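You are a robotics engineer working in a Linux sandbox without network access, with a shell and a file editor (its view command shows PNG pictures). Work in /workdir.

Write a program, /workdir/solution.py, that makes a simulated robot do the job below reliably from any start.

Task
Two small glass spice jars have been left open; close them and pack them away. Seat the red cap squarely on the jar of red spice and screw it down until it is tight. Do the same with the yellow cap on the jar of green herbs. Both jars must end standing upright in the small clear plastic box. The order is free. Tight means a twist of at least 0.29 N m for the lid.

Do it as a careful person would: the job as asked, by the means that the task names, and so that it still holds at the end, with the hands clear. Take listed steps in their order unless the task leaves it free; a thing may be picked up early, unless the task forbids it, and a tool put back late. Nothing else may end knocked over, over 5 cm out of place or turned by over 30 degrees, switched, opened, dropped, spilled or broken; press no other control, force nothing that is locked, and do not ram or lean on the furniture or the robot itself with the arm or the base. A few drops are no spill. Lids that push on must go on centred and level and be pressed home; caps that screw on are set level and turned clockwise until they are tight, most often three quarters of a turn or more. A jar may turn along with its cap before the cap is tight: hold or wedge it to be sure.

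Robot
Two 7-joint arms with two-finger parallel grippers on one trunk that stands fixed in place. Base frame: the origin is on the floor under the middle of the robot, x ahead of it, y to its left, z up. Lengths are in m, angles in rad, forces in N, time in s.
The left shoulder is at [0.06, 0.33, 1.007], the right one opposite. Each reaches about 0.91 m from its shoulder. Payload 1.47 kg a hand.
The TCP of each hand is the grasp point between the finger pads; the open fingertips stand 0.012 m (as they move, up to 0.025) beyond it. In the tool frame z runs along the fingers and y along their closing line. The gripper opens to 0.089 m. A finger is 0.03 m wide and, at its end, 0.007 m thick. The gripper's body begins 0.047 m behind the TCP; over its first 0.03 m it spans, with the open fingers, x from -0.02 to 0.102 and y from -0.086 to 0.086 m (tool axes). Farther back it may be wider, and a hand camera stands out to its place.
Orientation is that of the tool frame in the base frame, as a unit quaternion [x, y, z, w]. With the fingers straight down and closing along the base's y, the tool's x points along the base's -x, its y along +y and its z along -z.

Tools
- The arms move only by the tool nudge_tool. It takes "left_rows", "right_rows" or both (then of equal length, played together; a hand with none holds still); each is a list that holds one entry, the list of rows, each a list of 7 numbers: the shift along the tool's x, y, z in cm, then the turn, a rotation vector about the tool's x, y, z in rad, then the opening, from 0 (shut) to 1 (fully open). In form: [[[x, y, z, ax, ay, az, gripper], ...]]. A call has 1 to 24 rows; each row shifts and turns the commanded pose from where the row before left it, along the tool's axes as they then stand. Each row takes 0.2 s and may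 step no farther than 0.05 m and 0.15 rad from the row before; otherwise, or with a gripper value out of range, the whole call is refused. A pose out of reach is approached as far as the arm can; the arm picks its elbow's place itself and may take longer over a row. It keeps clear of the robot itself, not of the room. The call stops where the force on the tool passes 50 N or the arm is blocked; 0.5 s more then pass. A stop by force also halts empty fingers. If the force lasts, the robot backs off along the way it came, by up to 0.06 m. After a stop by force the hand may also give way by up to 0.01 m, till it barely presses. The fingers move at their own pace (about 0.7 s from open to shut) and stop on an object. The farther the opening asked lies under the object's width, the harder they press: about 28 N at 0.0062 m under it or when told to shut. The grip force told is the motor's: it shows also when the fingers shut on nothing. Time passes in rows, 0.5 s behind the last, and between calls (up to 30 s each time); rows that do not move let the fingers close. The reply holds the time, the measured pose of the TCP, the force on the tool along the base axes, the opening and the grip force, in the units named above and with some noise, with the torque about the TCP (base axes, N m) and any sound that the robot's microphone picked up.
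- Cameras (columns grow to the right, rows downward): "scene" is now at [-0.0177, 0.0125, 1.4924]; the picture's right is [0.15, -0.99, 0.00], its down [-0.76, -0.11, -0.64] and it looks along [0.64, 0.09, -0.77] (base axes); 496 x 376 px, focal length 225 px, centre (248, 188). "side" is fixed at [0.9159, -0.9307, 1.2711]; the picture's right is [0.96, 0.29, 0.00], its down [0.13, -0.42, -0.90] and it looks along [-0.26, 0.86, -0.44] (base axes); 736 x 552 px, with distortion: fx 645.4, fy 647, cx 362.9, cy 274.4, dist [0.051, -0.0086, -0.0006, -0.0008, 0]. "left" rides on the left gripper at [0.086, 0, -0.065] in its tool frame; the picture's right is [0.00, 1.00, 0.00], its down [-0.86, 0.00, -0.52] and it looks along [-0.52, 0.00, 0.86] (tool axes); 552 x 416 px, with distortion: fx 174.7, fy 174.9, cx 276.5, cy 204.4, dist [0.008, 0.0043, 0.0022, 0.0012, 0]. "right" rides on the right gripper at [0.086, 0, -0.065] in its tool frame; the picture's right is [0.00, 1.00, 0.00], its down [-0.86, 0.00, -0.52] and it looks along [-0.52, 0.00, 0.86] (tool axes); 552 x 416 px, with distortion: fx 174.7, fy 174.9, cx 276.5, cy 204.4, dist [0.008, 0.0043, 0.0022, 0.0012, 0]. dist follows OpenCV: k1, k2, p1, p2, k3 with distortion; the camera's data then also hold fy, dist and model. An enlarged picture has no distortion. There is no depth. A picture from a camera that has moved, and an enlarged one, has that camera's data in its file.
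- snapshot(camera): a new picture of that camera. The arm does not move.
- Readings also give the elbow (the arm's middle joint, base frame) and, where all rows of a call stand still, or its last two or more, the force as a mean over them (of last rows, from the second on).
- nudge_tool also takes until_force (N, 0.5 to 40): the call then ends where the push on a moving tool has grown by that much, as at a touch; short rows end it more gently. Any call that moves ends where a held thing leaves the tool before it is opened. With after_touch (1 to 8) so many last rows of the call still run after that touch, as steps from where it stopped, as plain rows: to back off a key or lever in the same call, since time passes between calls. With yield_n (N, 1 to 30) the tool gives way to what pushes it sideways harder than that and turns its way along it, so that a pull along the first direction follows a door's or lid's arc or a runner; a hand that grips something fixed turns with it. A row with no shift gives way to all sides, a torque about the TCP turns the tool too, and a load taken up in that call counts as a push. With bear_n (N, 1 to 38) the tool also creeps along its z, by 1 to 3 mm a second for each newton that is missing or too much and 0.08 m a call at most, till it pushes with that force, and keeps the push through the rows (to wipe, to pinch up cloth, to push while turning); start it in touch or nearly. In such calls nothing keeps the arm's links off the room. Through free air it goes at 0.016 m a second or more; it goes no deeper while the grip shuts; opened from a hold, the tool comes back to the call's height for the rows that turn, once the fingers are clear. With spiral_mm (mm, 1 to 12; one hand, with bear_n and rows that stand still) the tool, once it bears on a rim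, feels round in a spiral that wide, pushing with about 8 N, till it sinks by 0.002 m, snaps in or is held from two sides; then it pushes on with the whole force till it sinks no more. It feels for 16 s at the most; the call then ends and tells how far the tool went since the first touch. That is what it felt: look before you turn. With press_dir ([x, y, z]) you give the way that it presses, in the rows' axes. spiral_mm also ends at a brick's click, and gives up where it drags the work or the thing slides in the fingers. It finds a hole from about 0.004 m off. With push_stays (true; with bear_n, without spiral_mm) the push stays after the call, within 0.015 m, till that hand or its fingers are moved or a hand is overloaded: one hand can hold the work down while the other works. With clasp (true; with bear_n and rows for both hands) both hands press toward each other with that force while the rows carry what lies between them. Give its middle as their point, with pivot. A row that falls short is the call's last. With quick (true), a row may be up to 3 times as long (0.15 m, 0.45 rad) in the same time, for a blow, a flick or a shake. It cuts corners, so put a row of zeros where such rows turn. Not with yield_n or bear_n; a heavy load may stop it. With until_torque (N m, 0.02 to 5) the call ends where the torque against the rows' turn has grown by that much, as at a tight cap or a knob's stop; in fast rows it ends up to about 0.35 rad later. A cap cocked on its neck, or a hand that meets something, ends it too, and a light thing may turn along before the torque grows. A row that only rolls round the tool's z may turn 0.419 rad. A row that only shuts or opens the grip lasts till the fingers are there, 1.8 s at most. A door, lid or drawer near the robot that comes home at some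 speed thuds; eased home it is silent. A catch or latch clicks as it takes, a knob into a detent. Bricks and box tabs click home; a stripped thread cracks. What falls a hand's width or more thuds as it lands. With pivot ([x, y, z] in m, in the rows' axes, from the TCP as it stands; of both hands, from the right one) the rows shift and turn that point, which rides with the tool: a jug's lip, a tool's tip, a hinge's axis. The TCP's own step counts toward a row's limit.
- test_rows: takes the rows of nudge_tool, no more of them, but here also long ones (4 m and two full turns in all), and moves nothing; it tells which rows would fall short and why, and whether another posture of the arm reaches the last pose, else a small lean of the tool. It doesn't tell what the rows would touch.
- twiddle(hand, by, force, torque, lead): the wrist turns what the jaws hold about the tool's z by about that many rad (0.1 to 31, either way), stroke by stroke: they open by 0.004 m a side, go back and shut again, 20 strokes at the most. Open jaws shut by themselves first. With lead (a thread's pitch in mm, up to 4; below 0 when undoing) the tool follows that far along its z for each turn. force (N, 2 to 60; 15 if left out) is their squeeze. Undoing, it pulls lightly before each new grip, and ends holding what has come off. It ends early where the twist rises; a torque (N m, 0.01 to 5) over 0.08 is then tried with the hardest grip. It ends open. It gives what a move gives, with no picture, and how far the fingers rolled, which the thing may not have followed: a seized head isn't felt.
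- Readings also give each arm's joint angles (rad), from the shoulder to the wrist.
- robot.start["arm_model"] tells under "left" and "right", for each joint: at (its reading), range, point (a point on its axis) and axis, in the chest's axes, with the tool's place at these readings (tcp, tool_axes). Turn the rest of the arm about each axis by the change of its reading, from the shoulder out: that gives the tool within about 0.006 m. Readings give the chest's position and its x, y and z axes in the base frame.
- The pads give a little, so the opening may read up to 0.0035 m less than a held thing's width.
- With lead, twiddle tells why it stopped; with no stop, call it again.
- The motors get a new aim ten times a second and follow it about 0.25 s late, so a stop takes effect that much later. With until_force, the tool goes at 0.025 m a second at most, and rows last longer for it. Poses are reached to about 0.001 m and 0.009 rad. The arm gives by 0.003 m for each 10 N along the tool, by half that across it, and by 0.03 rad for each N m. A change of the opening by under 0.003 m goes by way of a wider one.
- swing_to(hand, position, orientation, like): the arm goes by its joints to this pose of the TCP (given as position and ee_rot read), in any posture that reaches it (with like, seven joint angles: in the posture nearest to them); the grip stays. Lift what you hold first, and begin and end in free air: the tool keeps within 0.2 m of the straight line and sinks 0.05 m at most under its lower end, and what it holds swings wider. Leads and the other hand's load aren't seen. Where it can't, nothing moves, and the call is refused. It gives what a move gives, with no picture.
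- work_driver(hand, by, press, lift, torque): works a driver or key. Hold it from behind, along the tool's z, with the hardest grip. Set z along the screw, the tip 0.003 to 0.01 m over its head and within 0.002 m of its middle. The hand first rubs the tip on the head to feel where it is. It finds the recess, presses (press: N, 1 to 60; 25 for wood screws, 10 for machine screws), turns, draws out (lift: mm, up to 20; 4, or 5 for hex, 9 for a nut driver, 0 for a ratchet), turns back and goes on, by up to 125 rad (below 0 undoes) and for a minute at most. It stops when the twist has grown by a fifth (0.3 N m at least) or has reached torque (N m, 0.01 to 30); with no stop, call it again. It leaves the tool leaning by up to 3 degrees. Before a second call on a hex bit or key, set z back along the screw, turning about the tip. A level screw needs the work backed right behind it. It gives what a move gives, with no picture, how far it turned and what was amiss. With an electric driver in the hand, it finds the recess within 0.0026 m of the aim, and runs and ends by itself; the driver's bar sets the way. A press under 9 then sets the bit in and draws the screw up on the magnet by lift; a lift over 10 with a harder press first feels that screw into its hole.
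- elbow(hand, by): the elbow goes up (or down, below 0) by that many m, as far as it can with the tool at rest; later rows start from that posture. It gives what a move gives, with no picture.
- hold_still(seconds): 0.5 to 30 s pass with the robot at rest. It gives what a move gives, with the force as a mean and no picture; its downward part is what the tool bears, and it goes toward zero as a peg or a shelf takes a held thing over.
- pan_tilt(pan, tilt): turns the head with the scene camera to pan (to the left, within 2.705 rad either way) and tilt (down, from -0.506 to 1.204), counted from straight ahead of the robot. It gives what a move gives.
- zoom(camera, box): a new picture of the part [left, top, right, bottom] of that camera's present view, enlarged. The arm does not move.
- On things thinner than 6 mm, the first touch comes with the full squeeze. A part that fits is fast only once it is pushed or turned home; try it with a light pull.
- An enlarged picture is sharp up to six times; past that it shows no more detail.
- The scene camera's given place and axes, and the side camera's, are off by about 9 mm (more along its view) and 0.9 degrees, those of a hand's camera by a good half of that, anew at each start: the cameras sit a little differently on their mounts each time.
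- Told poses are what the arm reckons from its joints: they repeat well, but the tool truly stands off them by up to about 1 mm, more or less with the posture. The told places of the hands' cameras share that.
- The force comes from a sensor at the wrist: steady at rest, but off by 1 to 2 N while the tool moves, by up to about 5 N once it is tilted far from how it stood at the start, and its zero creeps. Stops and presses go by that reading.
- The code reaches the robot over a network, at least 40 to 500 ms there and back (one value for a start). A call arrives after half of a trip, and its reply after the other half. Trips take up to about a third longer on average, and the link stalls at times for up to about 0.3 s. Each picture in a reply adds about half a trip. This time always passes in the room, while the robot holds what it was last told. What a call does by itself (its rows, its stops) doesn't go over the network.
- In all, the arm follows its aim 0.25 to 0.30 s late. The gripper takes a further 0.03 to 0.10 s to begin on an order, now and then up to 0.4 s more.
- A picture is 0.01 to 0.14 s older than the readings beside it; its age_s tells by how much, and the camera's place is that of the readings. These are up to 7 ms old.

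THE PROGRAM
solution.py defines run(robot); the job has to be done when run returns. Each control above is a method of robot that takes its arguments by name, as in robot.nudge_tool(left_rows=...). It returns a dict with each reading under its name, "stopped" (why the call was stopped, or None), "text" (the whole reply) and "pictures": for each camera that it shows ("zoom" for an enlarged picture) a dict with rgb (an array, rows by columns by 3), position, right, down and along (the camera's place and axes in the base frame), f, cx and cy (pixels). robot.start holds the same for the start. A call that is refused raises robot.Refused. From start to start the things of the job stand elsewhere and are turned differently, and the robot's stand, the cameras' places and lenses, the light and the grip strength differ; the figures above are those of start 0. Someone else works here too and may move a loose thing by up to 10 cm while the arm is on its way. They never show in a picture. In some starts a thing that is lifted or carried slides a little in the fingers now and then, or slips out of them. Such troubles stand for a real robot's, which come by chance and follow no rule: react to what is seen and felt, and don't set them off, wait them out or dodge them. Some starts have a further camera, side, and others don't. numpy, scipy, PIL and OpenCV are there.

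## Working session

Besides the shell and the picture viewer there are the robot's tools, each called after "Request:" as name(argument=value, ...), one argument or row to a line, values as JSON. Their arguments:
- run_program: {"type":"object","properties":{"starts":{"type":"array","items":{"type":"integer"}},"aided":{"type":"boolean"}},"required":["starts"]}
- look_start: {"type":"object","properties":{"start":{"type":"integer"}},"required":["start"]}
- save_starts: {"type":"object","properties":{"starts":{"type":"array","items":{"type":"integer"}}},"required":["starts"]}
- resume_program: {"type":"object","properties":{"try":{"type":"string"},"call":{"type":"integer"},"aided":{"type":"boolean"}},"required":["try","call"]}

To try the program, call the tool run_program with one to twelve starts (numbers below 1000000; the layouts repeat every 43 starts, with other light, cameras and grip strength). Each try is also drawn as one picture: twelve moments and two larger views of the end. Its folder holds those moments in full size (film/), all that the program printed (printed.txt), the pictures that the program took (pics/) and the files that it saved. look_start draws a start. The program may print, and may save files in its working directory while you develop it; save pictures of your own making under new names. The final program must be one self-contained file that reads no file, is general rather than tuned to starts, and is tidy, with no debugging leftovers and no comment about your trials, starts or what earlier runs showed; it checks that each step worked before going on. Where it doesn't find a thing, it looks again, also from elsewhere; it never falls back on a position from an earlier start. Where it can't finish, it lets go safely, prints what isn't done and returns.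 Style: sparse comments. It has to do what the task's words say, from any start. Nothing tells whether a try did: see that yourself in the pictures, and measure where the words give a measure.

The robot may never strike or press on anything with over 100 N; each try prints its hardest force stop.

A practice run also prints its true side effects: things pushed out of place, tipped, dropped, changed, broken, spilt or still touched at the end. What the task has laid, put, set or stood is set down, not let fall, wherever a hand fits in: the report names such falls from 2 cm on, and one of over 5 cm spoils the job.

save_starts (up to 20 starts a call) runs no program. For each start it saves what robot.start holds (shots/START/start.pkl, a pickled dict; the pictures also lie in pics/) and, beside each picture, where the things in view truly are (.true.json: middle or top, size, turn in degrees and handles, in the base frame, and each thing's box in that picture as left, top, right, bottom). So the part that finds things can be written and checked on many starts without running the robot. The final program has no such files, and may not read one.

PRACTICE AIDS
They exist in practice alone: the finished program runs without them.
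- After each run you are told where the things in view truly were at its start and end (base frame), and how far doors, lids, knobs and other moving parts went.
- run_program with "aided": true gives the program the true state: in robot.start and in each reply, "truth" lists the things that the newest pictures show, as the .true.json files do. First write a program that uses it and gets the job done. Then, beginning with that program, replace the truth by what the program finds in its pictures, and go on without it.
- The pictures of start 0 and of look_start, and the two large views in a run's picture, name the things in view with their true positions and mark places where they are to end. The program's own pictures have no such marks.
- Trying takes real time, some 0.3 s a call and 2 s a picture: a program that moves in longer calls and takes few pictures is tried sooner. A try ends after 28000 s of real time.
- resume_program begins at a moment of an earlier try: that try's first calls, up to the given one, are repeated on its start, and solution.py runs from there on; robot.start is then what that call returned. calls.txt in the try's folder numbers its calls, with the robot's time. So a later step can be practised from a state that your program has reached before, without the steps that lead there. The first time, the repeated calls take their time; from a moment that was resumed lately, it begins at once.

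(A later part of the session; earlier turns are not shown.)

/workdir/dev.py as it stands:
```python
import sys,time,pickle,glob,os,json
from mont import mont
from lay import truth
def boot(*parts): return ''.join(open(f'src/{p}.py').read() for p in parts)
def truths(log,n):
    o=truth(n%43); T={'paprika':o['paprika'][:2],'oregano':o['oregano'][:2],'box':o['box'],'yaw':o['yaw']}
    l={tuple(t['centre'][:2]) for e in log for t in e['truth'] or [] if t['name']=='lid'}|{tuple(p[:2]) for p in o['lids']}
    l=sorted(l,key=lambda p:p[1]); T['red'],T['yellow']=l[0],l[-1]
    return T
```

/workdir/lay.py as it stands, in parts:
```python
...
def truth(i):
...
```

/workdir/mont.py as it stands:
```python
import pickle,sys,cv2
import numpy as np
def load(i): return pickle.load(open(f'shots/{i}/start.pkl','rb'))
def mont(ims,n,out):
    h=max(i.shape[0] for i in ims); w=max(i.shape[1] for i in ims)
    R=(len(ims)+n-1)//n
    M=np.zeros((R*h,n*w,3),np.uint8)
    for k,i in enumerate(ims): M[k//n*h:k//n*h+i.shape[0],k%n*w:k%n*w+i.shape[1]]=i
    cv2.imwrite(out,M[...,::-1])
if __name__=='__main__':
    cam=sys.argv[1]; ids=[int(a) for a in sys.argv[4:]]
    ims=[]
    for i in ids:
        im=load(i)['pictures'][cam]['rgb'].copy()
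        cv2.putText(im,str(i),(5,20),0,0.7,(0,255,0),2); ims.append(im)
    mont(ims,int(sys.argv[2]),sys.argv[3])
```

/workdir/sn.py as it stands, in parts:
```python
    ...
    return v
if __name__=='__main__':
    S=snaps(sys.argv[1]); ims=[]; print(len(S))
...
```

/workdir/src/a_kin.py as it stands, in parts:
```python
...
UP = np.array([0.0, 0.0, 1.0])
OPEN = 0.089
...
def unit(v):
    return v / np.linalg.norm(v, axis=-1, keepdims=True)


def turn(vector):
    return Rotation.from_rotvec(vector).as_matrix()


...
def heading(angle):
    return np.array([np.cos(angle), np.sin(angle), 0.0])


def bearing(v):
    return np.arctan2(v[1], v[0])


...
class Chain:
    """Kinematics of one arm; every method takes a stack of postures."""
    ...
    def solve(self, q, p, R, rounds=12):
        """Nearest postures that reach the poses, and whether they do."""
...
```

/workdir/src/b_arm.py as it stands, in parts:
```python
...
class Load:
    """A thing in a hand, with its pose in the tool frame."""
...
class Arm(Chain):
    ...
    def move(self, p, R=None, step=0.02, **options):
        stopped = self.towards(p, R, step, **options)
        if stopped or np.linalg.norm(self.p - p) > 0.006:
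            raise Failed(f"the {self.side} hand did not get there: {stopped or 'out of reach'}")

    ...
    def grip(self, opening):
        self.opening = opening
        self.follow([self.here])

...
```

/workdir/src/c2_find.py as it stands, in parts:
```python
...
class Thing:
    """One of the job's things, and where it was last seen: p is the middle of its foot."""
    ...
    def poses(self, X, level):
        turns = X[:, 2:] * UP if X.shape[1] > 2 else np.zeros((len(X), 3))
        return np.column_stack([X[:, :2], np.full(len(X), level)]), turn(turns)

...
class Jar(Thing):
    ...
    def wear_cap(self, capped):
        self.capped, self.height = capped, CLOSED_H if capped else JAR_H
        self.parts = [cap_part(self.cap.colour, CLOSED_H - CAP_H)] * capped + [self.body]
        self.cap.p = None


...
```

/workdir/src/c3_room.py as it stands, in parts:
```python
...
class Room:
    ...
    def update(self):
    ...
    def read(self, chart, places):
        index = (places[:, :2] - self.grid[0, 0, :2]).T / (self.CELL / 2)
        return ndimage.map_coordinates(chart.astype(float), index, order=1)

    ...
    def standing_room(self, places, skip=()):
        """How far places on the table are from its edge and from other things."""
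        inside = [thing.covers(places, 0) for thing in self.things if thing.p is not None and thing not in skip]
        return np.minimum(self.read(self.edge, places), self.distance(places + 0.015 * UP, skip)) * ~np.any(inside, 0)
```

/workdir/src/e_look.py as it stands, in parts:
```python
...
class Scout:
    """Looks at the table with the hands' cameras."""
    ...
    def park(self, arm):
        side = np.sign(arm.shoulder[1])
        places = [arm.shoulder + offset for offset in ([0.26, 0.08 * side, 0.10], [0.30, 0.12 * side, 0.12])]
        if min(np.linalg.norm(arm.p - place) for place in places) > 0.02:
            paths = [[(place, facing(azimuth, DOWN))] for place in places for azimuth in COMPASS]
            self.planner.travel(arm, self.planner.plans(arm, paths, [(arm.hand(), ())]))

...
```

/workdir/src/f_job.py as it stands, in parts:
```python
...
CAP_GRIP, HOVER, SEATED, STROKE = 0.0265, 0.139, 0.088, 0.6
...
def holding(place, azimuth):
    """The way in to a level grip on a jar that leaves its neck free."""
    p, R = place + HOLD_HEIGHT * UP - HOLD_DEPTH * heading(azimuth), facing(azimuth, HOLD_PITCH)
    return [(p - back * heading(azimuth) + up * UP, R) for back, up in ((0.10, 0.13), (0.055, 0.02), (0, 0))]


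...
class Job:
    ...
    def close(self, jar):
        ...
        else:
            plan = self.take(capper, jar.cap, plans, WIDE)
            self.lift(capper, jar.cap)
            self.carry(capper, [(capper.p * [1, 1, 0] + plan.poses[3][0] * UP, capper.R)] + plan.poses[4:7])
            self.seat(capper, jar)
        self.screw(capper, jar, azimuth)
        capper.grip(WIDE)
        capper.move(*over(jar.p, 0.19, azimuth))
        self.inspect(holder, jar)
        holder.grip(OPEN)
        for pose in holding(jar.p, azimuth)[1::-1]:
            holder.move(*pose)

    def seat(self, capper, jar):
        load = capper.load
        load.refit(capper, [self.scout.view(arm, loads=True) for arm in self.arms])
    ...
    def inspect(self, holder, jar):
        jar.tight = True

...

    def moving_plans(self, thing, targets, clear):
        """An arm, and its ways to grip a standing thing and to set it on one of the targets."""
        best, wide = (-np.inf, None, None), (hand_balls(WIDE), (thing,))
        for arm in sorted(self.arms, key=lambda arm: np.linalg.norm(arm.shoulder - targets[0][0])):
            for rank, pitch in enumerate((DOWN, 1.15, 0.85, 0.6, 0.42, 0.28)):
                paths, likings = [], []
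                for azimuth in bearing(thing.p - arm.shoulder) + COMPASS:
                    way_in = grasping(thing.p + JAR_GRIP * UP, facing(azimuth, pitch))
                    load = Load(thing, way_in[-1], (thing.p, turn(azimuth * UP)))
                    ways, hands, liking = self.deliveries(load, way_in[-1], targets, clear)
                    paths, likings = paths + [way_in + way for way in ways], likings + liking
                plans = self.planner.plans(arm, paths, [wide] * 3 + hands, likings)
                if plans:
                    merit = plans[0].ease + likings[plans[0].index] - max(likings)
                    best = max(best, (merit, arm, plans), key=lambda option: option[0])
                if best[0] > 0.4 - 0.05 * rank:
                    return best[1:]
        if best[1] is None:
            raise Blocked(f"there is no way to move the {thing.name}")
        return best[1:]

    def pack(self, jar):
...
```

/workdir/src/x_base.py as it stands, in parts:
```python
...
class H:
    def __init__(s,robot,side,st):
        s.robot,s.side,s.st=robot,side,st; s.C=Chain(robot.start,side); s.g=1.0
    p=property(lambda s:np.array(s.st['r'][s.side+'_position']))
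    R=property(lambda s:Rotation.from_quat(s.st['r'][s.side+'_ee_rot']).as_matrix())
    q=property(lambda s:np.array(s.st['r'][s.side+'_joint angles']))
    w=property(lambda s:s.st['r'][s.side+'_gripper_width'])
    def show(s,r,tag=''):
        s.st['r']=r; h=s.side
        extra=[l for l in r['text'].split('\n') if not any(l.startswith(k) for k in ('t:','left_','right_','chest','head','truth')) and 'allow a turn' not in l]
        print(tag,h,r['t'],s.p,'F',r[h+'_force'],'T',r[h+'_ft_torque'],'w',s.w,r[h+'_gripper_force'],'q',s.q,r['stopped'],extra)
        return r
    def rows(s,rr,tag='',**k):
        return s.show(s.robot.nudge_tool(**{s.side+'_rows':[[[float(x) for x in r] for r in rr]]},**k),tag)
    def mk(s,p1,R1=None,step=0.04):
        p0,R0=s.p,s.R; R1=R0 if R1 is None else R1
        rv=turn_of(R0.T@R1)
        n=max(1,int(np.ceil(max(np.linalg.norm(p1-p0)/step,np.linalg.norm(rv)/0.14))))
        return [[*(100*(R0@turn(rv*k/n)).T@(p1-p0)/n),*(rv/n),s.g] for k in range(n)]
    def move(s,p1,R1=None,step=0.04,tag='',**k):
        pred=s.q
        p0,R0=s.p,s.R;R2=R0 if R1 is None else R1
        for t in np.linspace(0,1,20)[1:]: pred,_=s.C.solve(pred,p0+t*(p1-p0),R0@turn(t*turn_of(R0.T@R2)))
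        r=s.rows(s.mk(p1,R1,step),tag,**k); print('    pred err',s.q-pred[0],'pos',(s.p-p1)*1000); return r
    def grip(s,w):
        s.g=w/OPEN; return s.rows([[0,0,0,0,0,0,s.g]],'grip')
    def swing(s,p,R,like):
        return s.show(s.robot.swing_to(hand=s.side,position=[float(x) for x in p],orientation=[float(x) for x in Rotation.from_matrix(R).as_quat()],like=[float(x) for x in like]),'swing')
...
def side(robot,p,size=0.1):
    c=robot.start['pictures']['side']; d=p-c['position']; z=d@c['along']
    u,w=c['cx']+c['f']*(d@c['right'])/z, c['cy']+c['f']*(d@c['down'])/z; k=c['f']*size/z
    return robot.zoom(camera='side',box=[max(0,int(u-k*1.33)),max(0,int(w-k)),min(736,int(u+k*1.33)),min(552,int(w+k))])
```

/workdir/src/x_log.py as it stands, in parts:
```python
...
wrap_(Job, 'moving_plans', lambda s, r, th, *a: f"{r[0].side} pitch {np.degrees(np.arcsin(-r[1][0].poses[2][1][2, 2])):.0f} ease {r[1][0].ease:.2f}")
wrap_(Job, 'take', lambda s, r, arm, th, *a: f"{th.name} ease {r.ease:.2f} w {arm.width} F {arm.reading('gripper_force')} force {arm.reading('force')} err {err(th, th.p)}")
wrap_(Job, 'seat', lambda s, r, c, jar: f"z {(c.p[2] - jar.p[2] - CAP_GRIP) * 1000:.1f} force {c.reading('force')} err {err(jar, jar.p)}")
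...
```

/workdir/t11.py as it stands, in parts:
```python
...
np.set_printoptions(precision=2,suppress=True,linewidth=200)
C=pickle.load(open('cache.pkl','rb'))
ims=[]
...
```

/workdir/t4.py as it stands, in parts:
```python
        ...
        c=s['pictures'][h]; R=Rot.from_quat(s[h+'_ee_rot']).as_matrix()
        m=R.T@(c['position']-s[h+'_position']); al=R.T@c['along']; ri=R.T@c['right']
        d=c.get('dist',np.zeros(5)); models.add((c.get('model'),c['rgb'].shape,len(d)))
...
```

```bash
cd /workdir && cat > fake.py <<'EOF'
"""Kinematic stand-in for the robot, with rooms drawn from the layouts, to test planning only."""
from dev import *
exec(boot('a_kin','b_arm','c1_view','c2_find','c3_room','d_plan','e_look','f_job'))
np.set_printoptions(precision=2,suppress=True,linewidth=200)
CACHE=pickle.load(open('cache.pkl','rb')) if not os.path.exists('T.pkl') else None
if CACHE: pickle.dump({k:v[3] for k,v in CACHE.items()},open('T.pkl','wb'))
TT=pickle.load(open('T.pkl','rb'))
class Fake:
    class Refused(Exception): pass
    def __init__(s,n):
        s.start=pickle.load(open(f'shots/{n}/start.pkl','rb')); s.st=dict(s.start); s.C={k:Chain(s.start,k) for k in ('left','right')}; s.moved=0; s.calls=0
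    def put(s,h,q):
        p,R=s.C[h].pose(q); s.moved+=np.abs(q-s.st[h+'_joint angles']).max(); s.calls+=1
        s.st.update({h+'_joint angles':q,h+'_position':p[0],h+'_ee_rot':Rotation.from_matrix(R[0]).as_quat(),'stopped':None}); return s.st
    def swing_to(s,hand,position,orientation,like): return s.put(hand,np.array(like))
    def nudge_tool(s,left_rows=None,right_rows=None,**k):
        h='left' if left_rows else 'right'; q=np.array(s.st[h+'_joint angles']); p,R=(a[0] for a in s.C[h].pose(q))
        for r in (left_rows or right_rows)[0]:
            p=p+R@r[:3]/100; R=R@turn(r[3:6]); q=s.C[h].solve(q,p,R)[0][0]
        s.st[h+'_gripper_width']=max(r[6]*OPEN,0.041)
        return s.put(h,q)
def layout(n):
    if n in TT: T=dict(TT[n])
    else:
        o=truth(n)
        if len(o['lids'])<2: o['lids']=truth(52)['lids']
        T=dict(paprika=o['paprika'][:2],oregano=o['oregano'][:2],box=o['box'],yaw=o['yaw'],red=o['lids'][0][:2],yellow=o['lids'][1][:2])
    return {k:np.array(v,float) for k,v in T.items()}
def build(n,jiggle=None):
    T=layout(n); job=Job(Fake(n)); room=job.room
    u=unit(T['red']-T['yellow']); a=round(bearing(u)/(np.pi/4))*np.pi/4; u=heading(a)[:2]; v=heading(a+np.pi/2)[:2]
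    plate=T['yellow']-0.045*u+0.31*v
    U,V=(room.grid[...,:2]-plate)@u,(room.grid[...,:2]-plate)@v
    room.edge=np.minimum.reduce([V+0.40,U+0.173,0.38-V,1.55-U])
    d=np.hypot(U,V); dl=np.hypot(U-0.315,V+0.005)
    H=np.maximum.reduce([(d<0.14)*np.clip(0.05+1.2*(0.14-d),0,0.16),(dl<0.13)*(0.02+0.4*(0.13-dl)),0.16*((U>0.59)&(V>-0.115)|(V>0.15)|(U<-0.19)&(V>-0.4)&(room.grid[...,0]>0.2)&(abs(a)>1.5))])
    room.field=(ndimage.distance_transform_edt(np.arange(30)>=np.round(H[::2,::2,None]*100))-0.5)*0.01
    room.update=lambda:None
    th=dict(zip(('paprika','oregano','red','yellow','box'),room.things))
    for k,t in th.items(): t.p=np.array([*T[k],0.76])
    job.box.R=turn(np.radians(T['yaw'])*UP)
    if jiggle is not None:
        rng=np.random.default_rng(jiggle*100+n); k=list(th)[rng.integers(4)]; t=th[k]
        for _ in range(100):
            p=t.p+rng.uniform(0.05,0.1)*heading(rng.uniform(0,6.28))
            if room.standing_room(p[None],[t])[0]>0.04: t.p=p; break
        job.jig=k
    return job
Thing.confirm=lambda s,v:True
Scout.view=lambda *a,**k:None
def _lower(s,depth,force=0): s.move(s.p-(depth-0.01)*UP); return True
Arm.lower=_lower
def _seat(s,capper,jar,*a): capper.move(capper.p-(HOVER-SEATED-CAP_GRIP)*UP); jar.wear_cap(True); capper.load=None
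Job.seat=_seat
Job.screw=lambda *a:None
def _insp(s,h,jar): jar.tight=True
Job.inspect=_insp
Load.refit=lambda *a:None
OUT=[]
def wrap_(cls,name,after):
    f=getattr(cls,name)
    def g(s,*a,**k):
        r=f(s,*a,**k); OUT.append(after(s,r,*a,**k)); return r
    setattr(cls,name,g)
wrap_(Job,'arrange',lambda s,r,jar:f"H{r[0].side[0]} az{np.degrees(bearing(r[1][0].poses[2][1][:,2])):.0f} s{np.linalg.norm(r[1][0].poses[3][0]-r[1][0].poses[2][0])*1000:.0f}")
wrap_(Job,'take',lambda s,r,arm,th,*a:f"{r.ease:.2f}")
wrap_(Job,'moving_plans',lambda s,r,*a:f"P{r[0].side[0]}{np.degrees(np.arcsin(np.clip(-r[1][0].poses[2][1][2,2],-1,1))):.0f}")
def trial(a):
    n,j=a; job=build(n,j); OUT.clear(); t=time.process_time()
    try:
        for jar in job.jars: job.close(jar); job.pack(jar); OUT.append('|')
        for arm in job.arms: job.scout.park(arm)
    except Failed as e:
        import traceback; OUT.append(f'FAILED {e} '+'>'.join(f.name for f in traceback.extract_tb(e.__traceback__) if f.name not in('g','trial')))
    return f"{n:2d} {getattr(job,'jig','')} {' '.join(OUT)} {time.process_time()-t:.0f}s"
if __name__=='__main__':
    from multiprocessing import Pool
    j=None if sys.argv[1]=='-' else int(sys.argv[1])
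    with Pool(2) as p:
        for r in p.imap(trial,[(int(n),j) for n in sys.argv[2:] or range(43)]): print(r,flush=True)
EOF
python3 - <<'EOF'
s=open('/workdir/src/f_job.py').read()
s=s.replace('''        self.inspect(holder, jar)
        holder.grip(OPEN)
        for pose in holding(jar.p, azimuth)[1::-1]:
            holder.move(*pose)
''','''        self.inspect(holder, jar)
        self.scout.park(capper)
        holder.grip(OPEN)
        for pose in holding(jar.p, azimuth)[1::-1]:
            holder.move(*pose)
        self.scout.park(holder)
''')
open('/workdir/src/f_job.py','w').write(s)
EOF
export OMP_NUM_THREADS=1 OPENBLAS_NUM_THREADS=1; time python3 fake.py -
```

```text
 0  Hl az52 s0 0.99 1.00 Pr34 0.65 | Hr az95 s0 0.54 0.40 FAILED there is no way to move the jar of herbs pack>moving_plans 15s
 1  Hl az-61 s35 0.04 0.57 Pr90 0.59 | Hl az-31 s0 0.75 1.00 Pr66 0.34 | 25s
 2  Hl az-46 s0 0.62 0.89 Pr66 0.46 | Hl az-24 s35 0.98 0.81 Pr90 0.33 | 26s
 3  Hr az49 s120 0.17 0.24 Pr66 0.53 | Hr az68 s0 1.00 0.90 Pr49 0.23 | 25s
 4  FAILED there is no room to cap the jar of spice close>arrange 1s
 5  Hl az-32 s0 0.02 1.00 Pr90 0.74 | Hl az-27 s35 0.51 0.58 Pr66 0.00 | 22s
 6  Hl az34 s0 1.00 0.81 Pr66 0.62 | Hr az106 s35 1.00 1.00 Pr90 0.33 | 19s
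 7  Hl az53 s35 0.22 0.26 Pr66 0.63 | Hr az124 s0 1.00 0.40 Pr34 0.08 | 25s
 8  Hl az41 s0 0.19 0.45 Pr66 0.61 | Hr az102 s0 1.00 0.94 Pr66 0.32 | 14s
 9  Hl az38 s0 1.00 0.71 Pr49 0.36 | Hr az114 s35 0.69 0.72 Pr49 0.35 | 19s
10  FAILED there is no room to cap the jar of spice close>arrange 0s
11  Hl az-52 s0 0.80 1.00 Pr66 0.62 | Hr az100 s0 1.00 1.00 Pr49 0.31 | 18s
12  Hl az56 s0 0.98 0.90 Pr49 0.61 | Hr az80 s0 0.86 0.60 Pr49 0.31 | 18s
13  Hl az-49 s0 0.69 0.90 Pr66 0.59 | Hr az120 s0 1.00 0.43 Pr90 0.32 | 23s
14  Hl az4 s0 1.00 0.89 Pr49 0.61 | Hr az96 s0 1.00 1.00 Pr49 0.35 | 25s
15  Hl az25 s120 0.53 0.90 Pr49 0.37 | Hr az104 s0 1.00 0.90 Pr66 0.33 | 20s
16  Hl az38 s0 1.00 1.00 Pr66 0.61 | Hr az34 s35 0.54 1.00 Pr49 0.34 | 26s
17  Hl az-62 s120 0.21 1.00 Pr49 0.45 | Hr az-17 s0 1.00 1.00 Pr49 0.34 | 26s
18  Hl az-99 s0 0.82 0.84 Pr90 0.78 | Hr az133 s0 1.00 0.60 Pr66 0.32 | 24s
19  Hl az53 s35 0.57 1.00 Pr66 0.43 | Hr az100 s0 1.00 0.77 Pr66 0.32 | 18s
20  FAILED there is no room to cap the jar of spice close>arrange 0s
21  Hl az30 s0 1.00 1.00 Pr34 0.31 | Hr az111 s0 1.00 0.77 Pr49 0.37 | 17s
22  Hl az-43 s0 0.87 1.00 Pr90 0.83 | Hl az-7 s0 0.60 0.94 Pr90 0.31 | 21s
23  Hl az15 s0 0.79 0.53 Pr66 0.62 | Hr az94 s0 1.00 0.90 Pr66 0.22 | 16s
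24  Hr az74 s0 0.62 0.56 Pr66 0.61 | Hr az116 s0 1.00 0.63 Pr49 0.33 | 14s
25  FAILED there is no room to cap the jar of spice close>arrange 2s
26  Hl az45 s0 1.00 0.90 Pr49 0.61 | Hr az80 s70 0.73 0.69 Pr66 0.32 | 22s
27  Hr az79 s0 1.00 1.00 Pr90 0.77 | Hr az93 s0 1.00 1.00 Pr66 0.28 | 17s
28  Hr az61 s0 0.78 0.70 Pr49 0.61 | Hr az102 s0 1.00 0.99 Pr66 0.31 | 17s
29  FAILED there is no room to cap the jar of spice close>arrange 1s
30  Hl az17 s0 1.00 1.00 Pr49 0.66 | Hr az100 s0 1.00 0.87 Pr66 0.32 | 15s
31  Hl az31 s0 1.00 0.90 Pr66 0.80 | Hr az97 s0 1.00 0.97 Pr66 0.04 | 18s
32  Hl az33 s0 1.00 0.90 Pr66 0.81 | Hr az92 s70 0.66 0.80 FAILED there is no way to move the jar of herbs pack>moving_plans 16s
33  Hl az-78 s70 0.08 0.09 Pr34 0.49 | Hr az98 s0 1.00 0.96 FAILED there is no way to move the jar of herbs pack>moving_plans 15s
34  Hl az48 s35 0.14 0.73 Pr66 0.62 | Hr az109 s0 1.00 0.75 Pr49 0.34 | 22s
35  Hl az30 s0 1.00 1.00 Pr49 0.37 | Hr az116 s0 0.64 0.46 Pr66 0.36 | 13s
36  Hl az-53 s120 0.46 1.00 Pr66 0.62 | Hr az93 s0 1.00 0.59 Pr49 0.32 | 17s
37  Hl az18 s0 1.00 1.00 Pr66 0.62 | Hr az96 s0 1.00 0.90 Pr66 0.14 | 19s
38  Hl az49 s0 1.00 0.68 Pr49 0.45 | Hr az100 s0 1.00 1.00 Pr66 0.34 | 15s
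39  FAILED there is no room to cap the jar of spice close>arrange 0s
40  Hl az40 s0 1.00 0.95 Pr66 0.62 | Hr az124 s0 0.77 0.67 Pr34 0.00 | 20s
41  Hl az47 s0 1.00 0.94 Pr66 0.62 | Hr az113 s0 1.00 0.52 Pr66 0.32 | 18s
42  Hl az6 s0 1.00 0.72 Pr49 0.52 | Hr az19 s35 0.60 0.61 Pr66 0.32 | 18s
real	6m14.952s
user	12m0.764s
sys	0m7.115s
```

```bash
cd /workdir && wc -l src/*.py && cat src/a_kin.py src/b_arm.py
```

```text
  147 src/a_kin.py
  126 src/b_arm.py
  164 src/c1_view.py
  192 src/c2_find.py
   89 src/c3_room.py
  137 src/d_plan.py
  101 src/e_look.py
  312 src/f_job.py
   39 src/x_base.py
   21 src/x_exp.py
   99 src/x_log.py
   57 src/x_sv.py
 1484 total
import cv2
import numpy as np
from scipy import ndimage, optimize, spatial
from scipy.spatial.transform import Rotation

UP = np.array([0.0, 0.0, 1.0])
OPEN = 0.089
CAMERA = np.array([0.086, 0.0, -0.065])
GAZE = np.array([-0.24, 0.0, 0.97])

USUAL_TABLE = 0.76
JAR_R, JAR_H, CLOSED_H = 0.0215, 0.100, 0.104
CAP_R, CAP_H = 0.0195, 0.018
BOX_RIM, BOX_FLOOR, BOX_H = np.array([0.081, 0.045]), np.array([0.065, 0.029]), 0.061


def unit(v):
    return v / np.linalg.norm(v, axis=-1, keepdims=True)


def turn(vector):
    return Rotation.from_rotvec(vector).as_matrix()


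def turn_of(matrix):
    return Rotation.from_matrix(matrix).as_rotvec()


def heading(angle):
    return np.array([np.cos(angle), np.sin(angle), 0.0])


def bearing(v):
    return np.arctan2(v[1], v[0])


def wrap(angle):
    return (angle + np.pi) % (2 * np.pi) - np.pi


def facing(azimuth, pitch):
    """Tool axes with the fingers pointing along azimuth, pitched down, closing level."""
    z = np.cos(pitch) * heading(azimuth) - np.sin(pitch) * UP
    y = heading(azimuth - np.pi / 2)
    return np.column_stack([np.cross(y, z), y, z])


def line(a, b, n, radius):
    return [[*p, radius] for p in np.linspace(a, b, n)]


def fingertip(width):
    """How far the fingertips stand beyond the TCP."""
    return 0.025 - 0.013 * (width / OPEN) ** 3


def hand_balls(width):
    """Balls (x, y, z, radius) that cover the hand, in the tool frame."""
    w, tip = width / 2, fingertip(width)
    balls = line([0.045, 0, -0.108], [0.075, 0, -0.084], 3, 0.008) + [[0.088, 0, -0.070, 0.019]]
    balls += line([0, 0, -0.16], [0, 0, -0.25], 4, 0.044)
    balls += line([-0.041, 0, -0.098], [-0.041, 0, -0.114], 2, 0.019)
    balls += line([0, -0.033, -0.066], [0, 0.033, -0.066], 5, 0.023)
    balls += line([0, -0.026, -0.095], [0, 0.026, -0.095], 3, 0.031)
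    balls += line([0, -0.014, -0.125], [0, 0.014, -0.125], 2, 0.038)
    for s in (-1, 1):
        balls += line([0, s * (w + 0.014), tip - 0.045], [0, s * (0.047 + 0.68 * w), tip - 0.078], 3, 0.012)
        for x in (-0.011, 0, 0.011):
            balls += line([x, s * (w + 0.004), tip - 0.004], [x, s * (w + 0.008), tip - 0.036], 5, 0.005)
    return np.array(balls)


class Chain:
    """Kinematics of one arm; every method takes a stack of postures."""

    def __init__(self, start, side):
        model = start["arm_model"][side]
        axes, origin = np.array(start["chest axes"]).T, np.array(start["chest position"])
        self.zero = np.array(model["at"])
        self.low, self.high = np.array(model["range"]).T
        self.points = np.array(model["point"]) @ axes.T + origin
        self.axes = unit(np.array(model["axis"]) @ axes.T)
        self.tcp = axes @ model["tcp"] + origin
        self.tool = Rotation.from_matrix(axes @ np.array(model["tool_axes"]).T).as_matrix()
        self.shoulder = self.points[0]
        self.skew = np.array([np.cross(np.eye(3), a) for a in self.axes])
        p, a = self.points, self.axes
        crook = p[4] + a[4] * ((p[3] - p[4]) @ a[4]) * 0.75
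        top = p[6] + a[6] * ((p[5] - p[6]) @ a[6])
        self.links = [
            (0, line(p[0] - 0.25 * UP, p[0], 5, 0.07) + line(p[1] - 0.06 * a[1], p[1] + 0.06 * a[1], 2, 0.065)),
            (2, line(0.7 * p[0] + 0.3 * p[2], p[2], 4, 0.06) + line(p[3] - 0.06 * a[3], p[3] + 0.06 * a[3], 3, 0.055)),
            (4, line(p[3], crook, 3, 0.06)[1:] + line(crook, p[4], 5, 0.055)[1:]
             + line(p[5] - 0.05 * a[5], p[5] + 0.05 * a[5], 2, 0.045)),
            (5, line(p[5], top, 3, 0.045)[1:] + [[*(p[5] + p[6]) / 2, 0.04]]),
        ]

    def frames(self, q):
        d = np.atleast_2d(q) - self.zero
        R, t, out = np.broadcast_to(np.eye(3), (len(d), 3, 3)), np.zeros((len(d), 3)), []
        for j, K in enumerate(self.skew):
            step = np.eye(3) + np.sin(d[:, j, None, None]) * K + (1 - np.cos(d[:, j, None, None])) * (K @ K)
            at = R @ self.points[j] + t
            R = R @ step
            t = at - R @ self.points[j]
            out.append((R, t))
        return out

    def pose(self, q):
        R, t = self.frames(q)[-1]
        return R @ self.tcp + t, R @ self.tool

    def solve(self, q, p, R, rounds=12):
        """Nearest postures that reach the poses, and whether they do."""
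        q = np.array(np.atleast_2d(q), float)
        for k in range(rounds + 1):
            frames = self.frames(q)
            tcp = frames[-1][0] @ self.tcp + frames[-1][1]
            error = np.hstack([p - tcp, 0.3 * turn_of(R @ (frames[-1][0] @ self.tool).swapaxes(1, 2))])
            size = np.linalg.norm(error, axis=1)
            if k == rounds or size.max() < 2e-4:
                break
            J = np.empty((len(q), 6, 7))
            for j, (F, t) in enumerate(frames):
                axis = F @ self.axes[j]
                J[:, :3, j] = np.cross(axis, tcp - F @ self.points[j] - t)
                J[:, 3:, j] = 0.3 * axis
            damping = (1e-5 + 0.05 * size ** 2)[:, None, None] * np.eye(6)
            dq = (J.swapaxes(1, 2) @ np.linalg.solve(J @ J.swapaxes(1, 2) + damping, error[..., None]))[..., 0]
            dq *= np.minimum(1, 0.6 / (np.abs(dq).max(1, keepdims=True) + 1e-9))
            q = np.clip(q + dq, self.low, self.high)
        return q, size < 1e-3

    def slack(self, q):
        return np.minimum(q - self.low, self.high - q).min(-1)

    def stretch(self, q):
        R, t = self.frames(q)[4]
        return np.linalg.norm(R @ self.points[5] + t - self.shoulder, axis=1)

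    def balls(self, q, hand):
        """Centres and radii of the balls that cover the arm, followed by those of the hand."""
        frames = self.frames(q)
        hand = np.column_stack([hand[:, :3] @ self.tool.T + self.tcp, hand[:, 3]])
        parts = [(j, np.array(b)) for j, b in self.links] + [(6, hand)]
        centres = [b[:, :3] @ frames[j][0].swapaxes(1, 2) + frames[j][1][:, None] for j, b in parts]
        return np.concatenate(centres, 1), np.concatenate([b[:, 3] for _, b in parts])


class Failed(Exception):
    """A step did not work out."""


class Blocked(Failed):
    """There is no way to do a step; nothing was moved."""


class Link:
    """Calls the robot and keeps its newest readings."""

    def __init__(self, robot):
        self.robot, self.last = robot, dict(robot.start)

    def call(self, name, **arguments):
        try:
            reply = getattr(self.robot, name)(**arguments)
        except self.robot.Refused as why:
            raise Failed(f"{name} was refused: {why}")
        self.last.update(reply)
        return reply


class Load:
    """A thing in a hand, with its pose in the tool frame."""

    def __init__(self, thing, tool, pose):
        (p, R), (q, Q) = tool, pose
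        self.thing, self.p, self.R = thing, (q - p) @ R, R.T @ Q

    def pose(self, p, R):
        return p + R @ self.p, R @ self.R

    def tool(self, foot, axes):
        """The tool's pose that brings the thing to this one."""
        R = axes @ self.R.T
        return foot - R @ self.p, R

    def refit(self, arm, views):
        """Find how the thing sits in the fingers now: it may have slid along them or tipped between them."""
        p, R = arm.here
        pivot = self.p + self.R[:, 2] * np.clip(-self.p @ self.R[:, 2], 0, self.thing.height)

        def local(X):
            tips = turn(X[:, 2:] * [0, 1, 0])
            return pivot + tips @ (self.p - pivot) + X[:, :2] @ [[1, 0, 0], [0, 0, 1]], tips @ self.R

        x, fit = settle(self.thing.parts, views, lambda X: (p + local(X)[0] @ R.T, R @ local(X)[1]), [0, 0, 0], [0.01, 0.01, 0.2])
        if fit < 0.6 * self.thing.least:
            raise Failed(f"the {self.thing.name} is not to be seen in the {arm.side} hand")
        self.p, self.R = (stack[0] for stack in local(x[None]))

    def balls(self):
        balls = self.thing.balls()
        return np.column_stack([balls[:, :3] @ self.R.T + self.p, balls[:, 3]])


class Arm(Chain):
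    def __init__(self, link, side):
        super().__init__(link.robot.start, side)
        self.link, self.side = link, side
        self.opening = self.width
        self.mount, self.cast = np.zeros(6), None
        self.load = self.other = None

    def reading(self, name):
        return np.array(self.link.last[f"{self.side}_{name}"], float)

    p = property(lambda self: self.reading("position"))
    R = property(lambda self: Rotation.from_quat(self.reading("ee_rot")).as_matrix())
    q = property(lambda self: self.reading("joint angles"))
    width = property(lambda self: float(self.reading("gripper_width")))
    here = property(lambda self: (self.p, self.R))

    def hand(self):
        return np.vstack([hand_balls(self.width)] + ([self.load.balls()] if self.load else []))

    def shape(self, q=None, hand=None):
        centres, radii = self.balls(self.q if q is None else q, self.hand() if hand is None else hand)
        return centres[0], radii

    def follow(self, poses, **options):
        """Run one row for each pose; tell why they were stopped, if so."""
        rows = [[*(100 * (q - p) @ R).tolist(), *turn_of(R.T @ Q).tolist(), min(self.opening / OPEN, 1.0)]
                for (p, R), (q, Q) in zip([self.here] + poses, poses)]
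        options = {name: value for name, value in options.items() if value is not None}
        size = int(np.ceil(len(rows) / np.ceil(len(rows) / 24)))
        for k in range(0, len(rows), size):
            stopped = self.link.call("nudge_tool", **{f"{self.side}_rows": [rows[k:k + size]]}, **options)["stopped"]
            if stopped:
                return stopped
        return None

    def towards(self, p, R=None, step=0.02, **options):
        start, axes = self.here
        angle = np.zeros(3) if R is None else turn_of(axes.T @ R)
        n = int(max(np.linalg.norm(p - start) / step, np.linalg.norm(angle) / 0.12)) + 1
        return self.follow([(start + t * (p - start), axes @ turn(t * angle)) for t in np.arange(1, n + 1) / n], **options)

    def move(self, p, R=None, step=0.02, **options):
        stopped = self.towards(p, R, step, **options)
        if stopped or np.linalg.norm(self.p - p) > 0.006:
            raise Failed(f"the {self.side} hand did not get there: {stopped or 'out of reach'}")

    def lower(self, depth, force=3.0):
        """Go down until something is touched; tell whether it was."""
        start = self.p
        return bool(self.towards(start - depth * UP, step=0.002, until_force=force))

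    def grip(self, opening):
        self.opening = opening
        self.follow([self.here])

    def swing(self, q):
        p, R = self.pose(q)
        reply = self.link.call("swing_to", hand=self.side, position=p[0].tolist(),
                               orientation=Rotation.from_matrix(R[0]).as_quat().tolist(), like=q.tolist())
        if reply["stopped"] or np.abs(self.q - q).max() > 0.3:
            raise Failed(f"the {self.side} arm did not get there: {reply['stopped'] or 'other posture'}")

    def twist(self):
        """The clockwise torque that the hand exerts about the vertical, at rest."""
        self.link.call("hold_still", seconds=0.5)
        return self.reading("ft_torque")[2]
```

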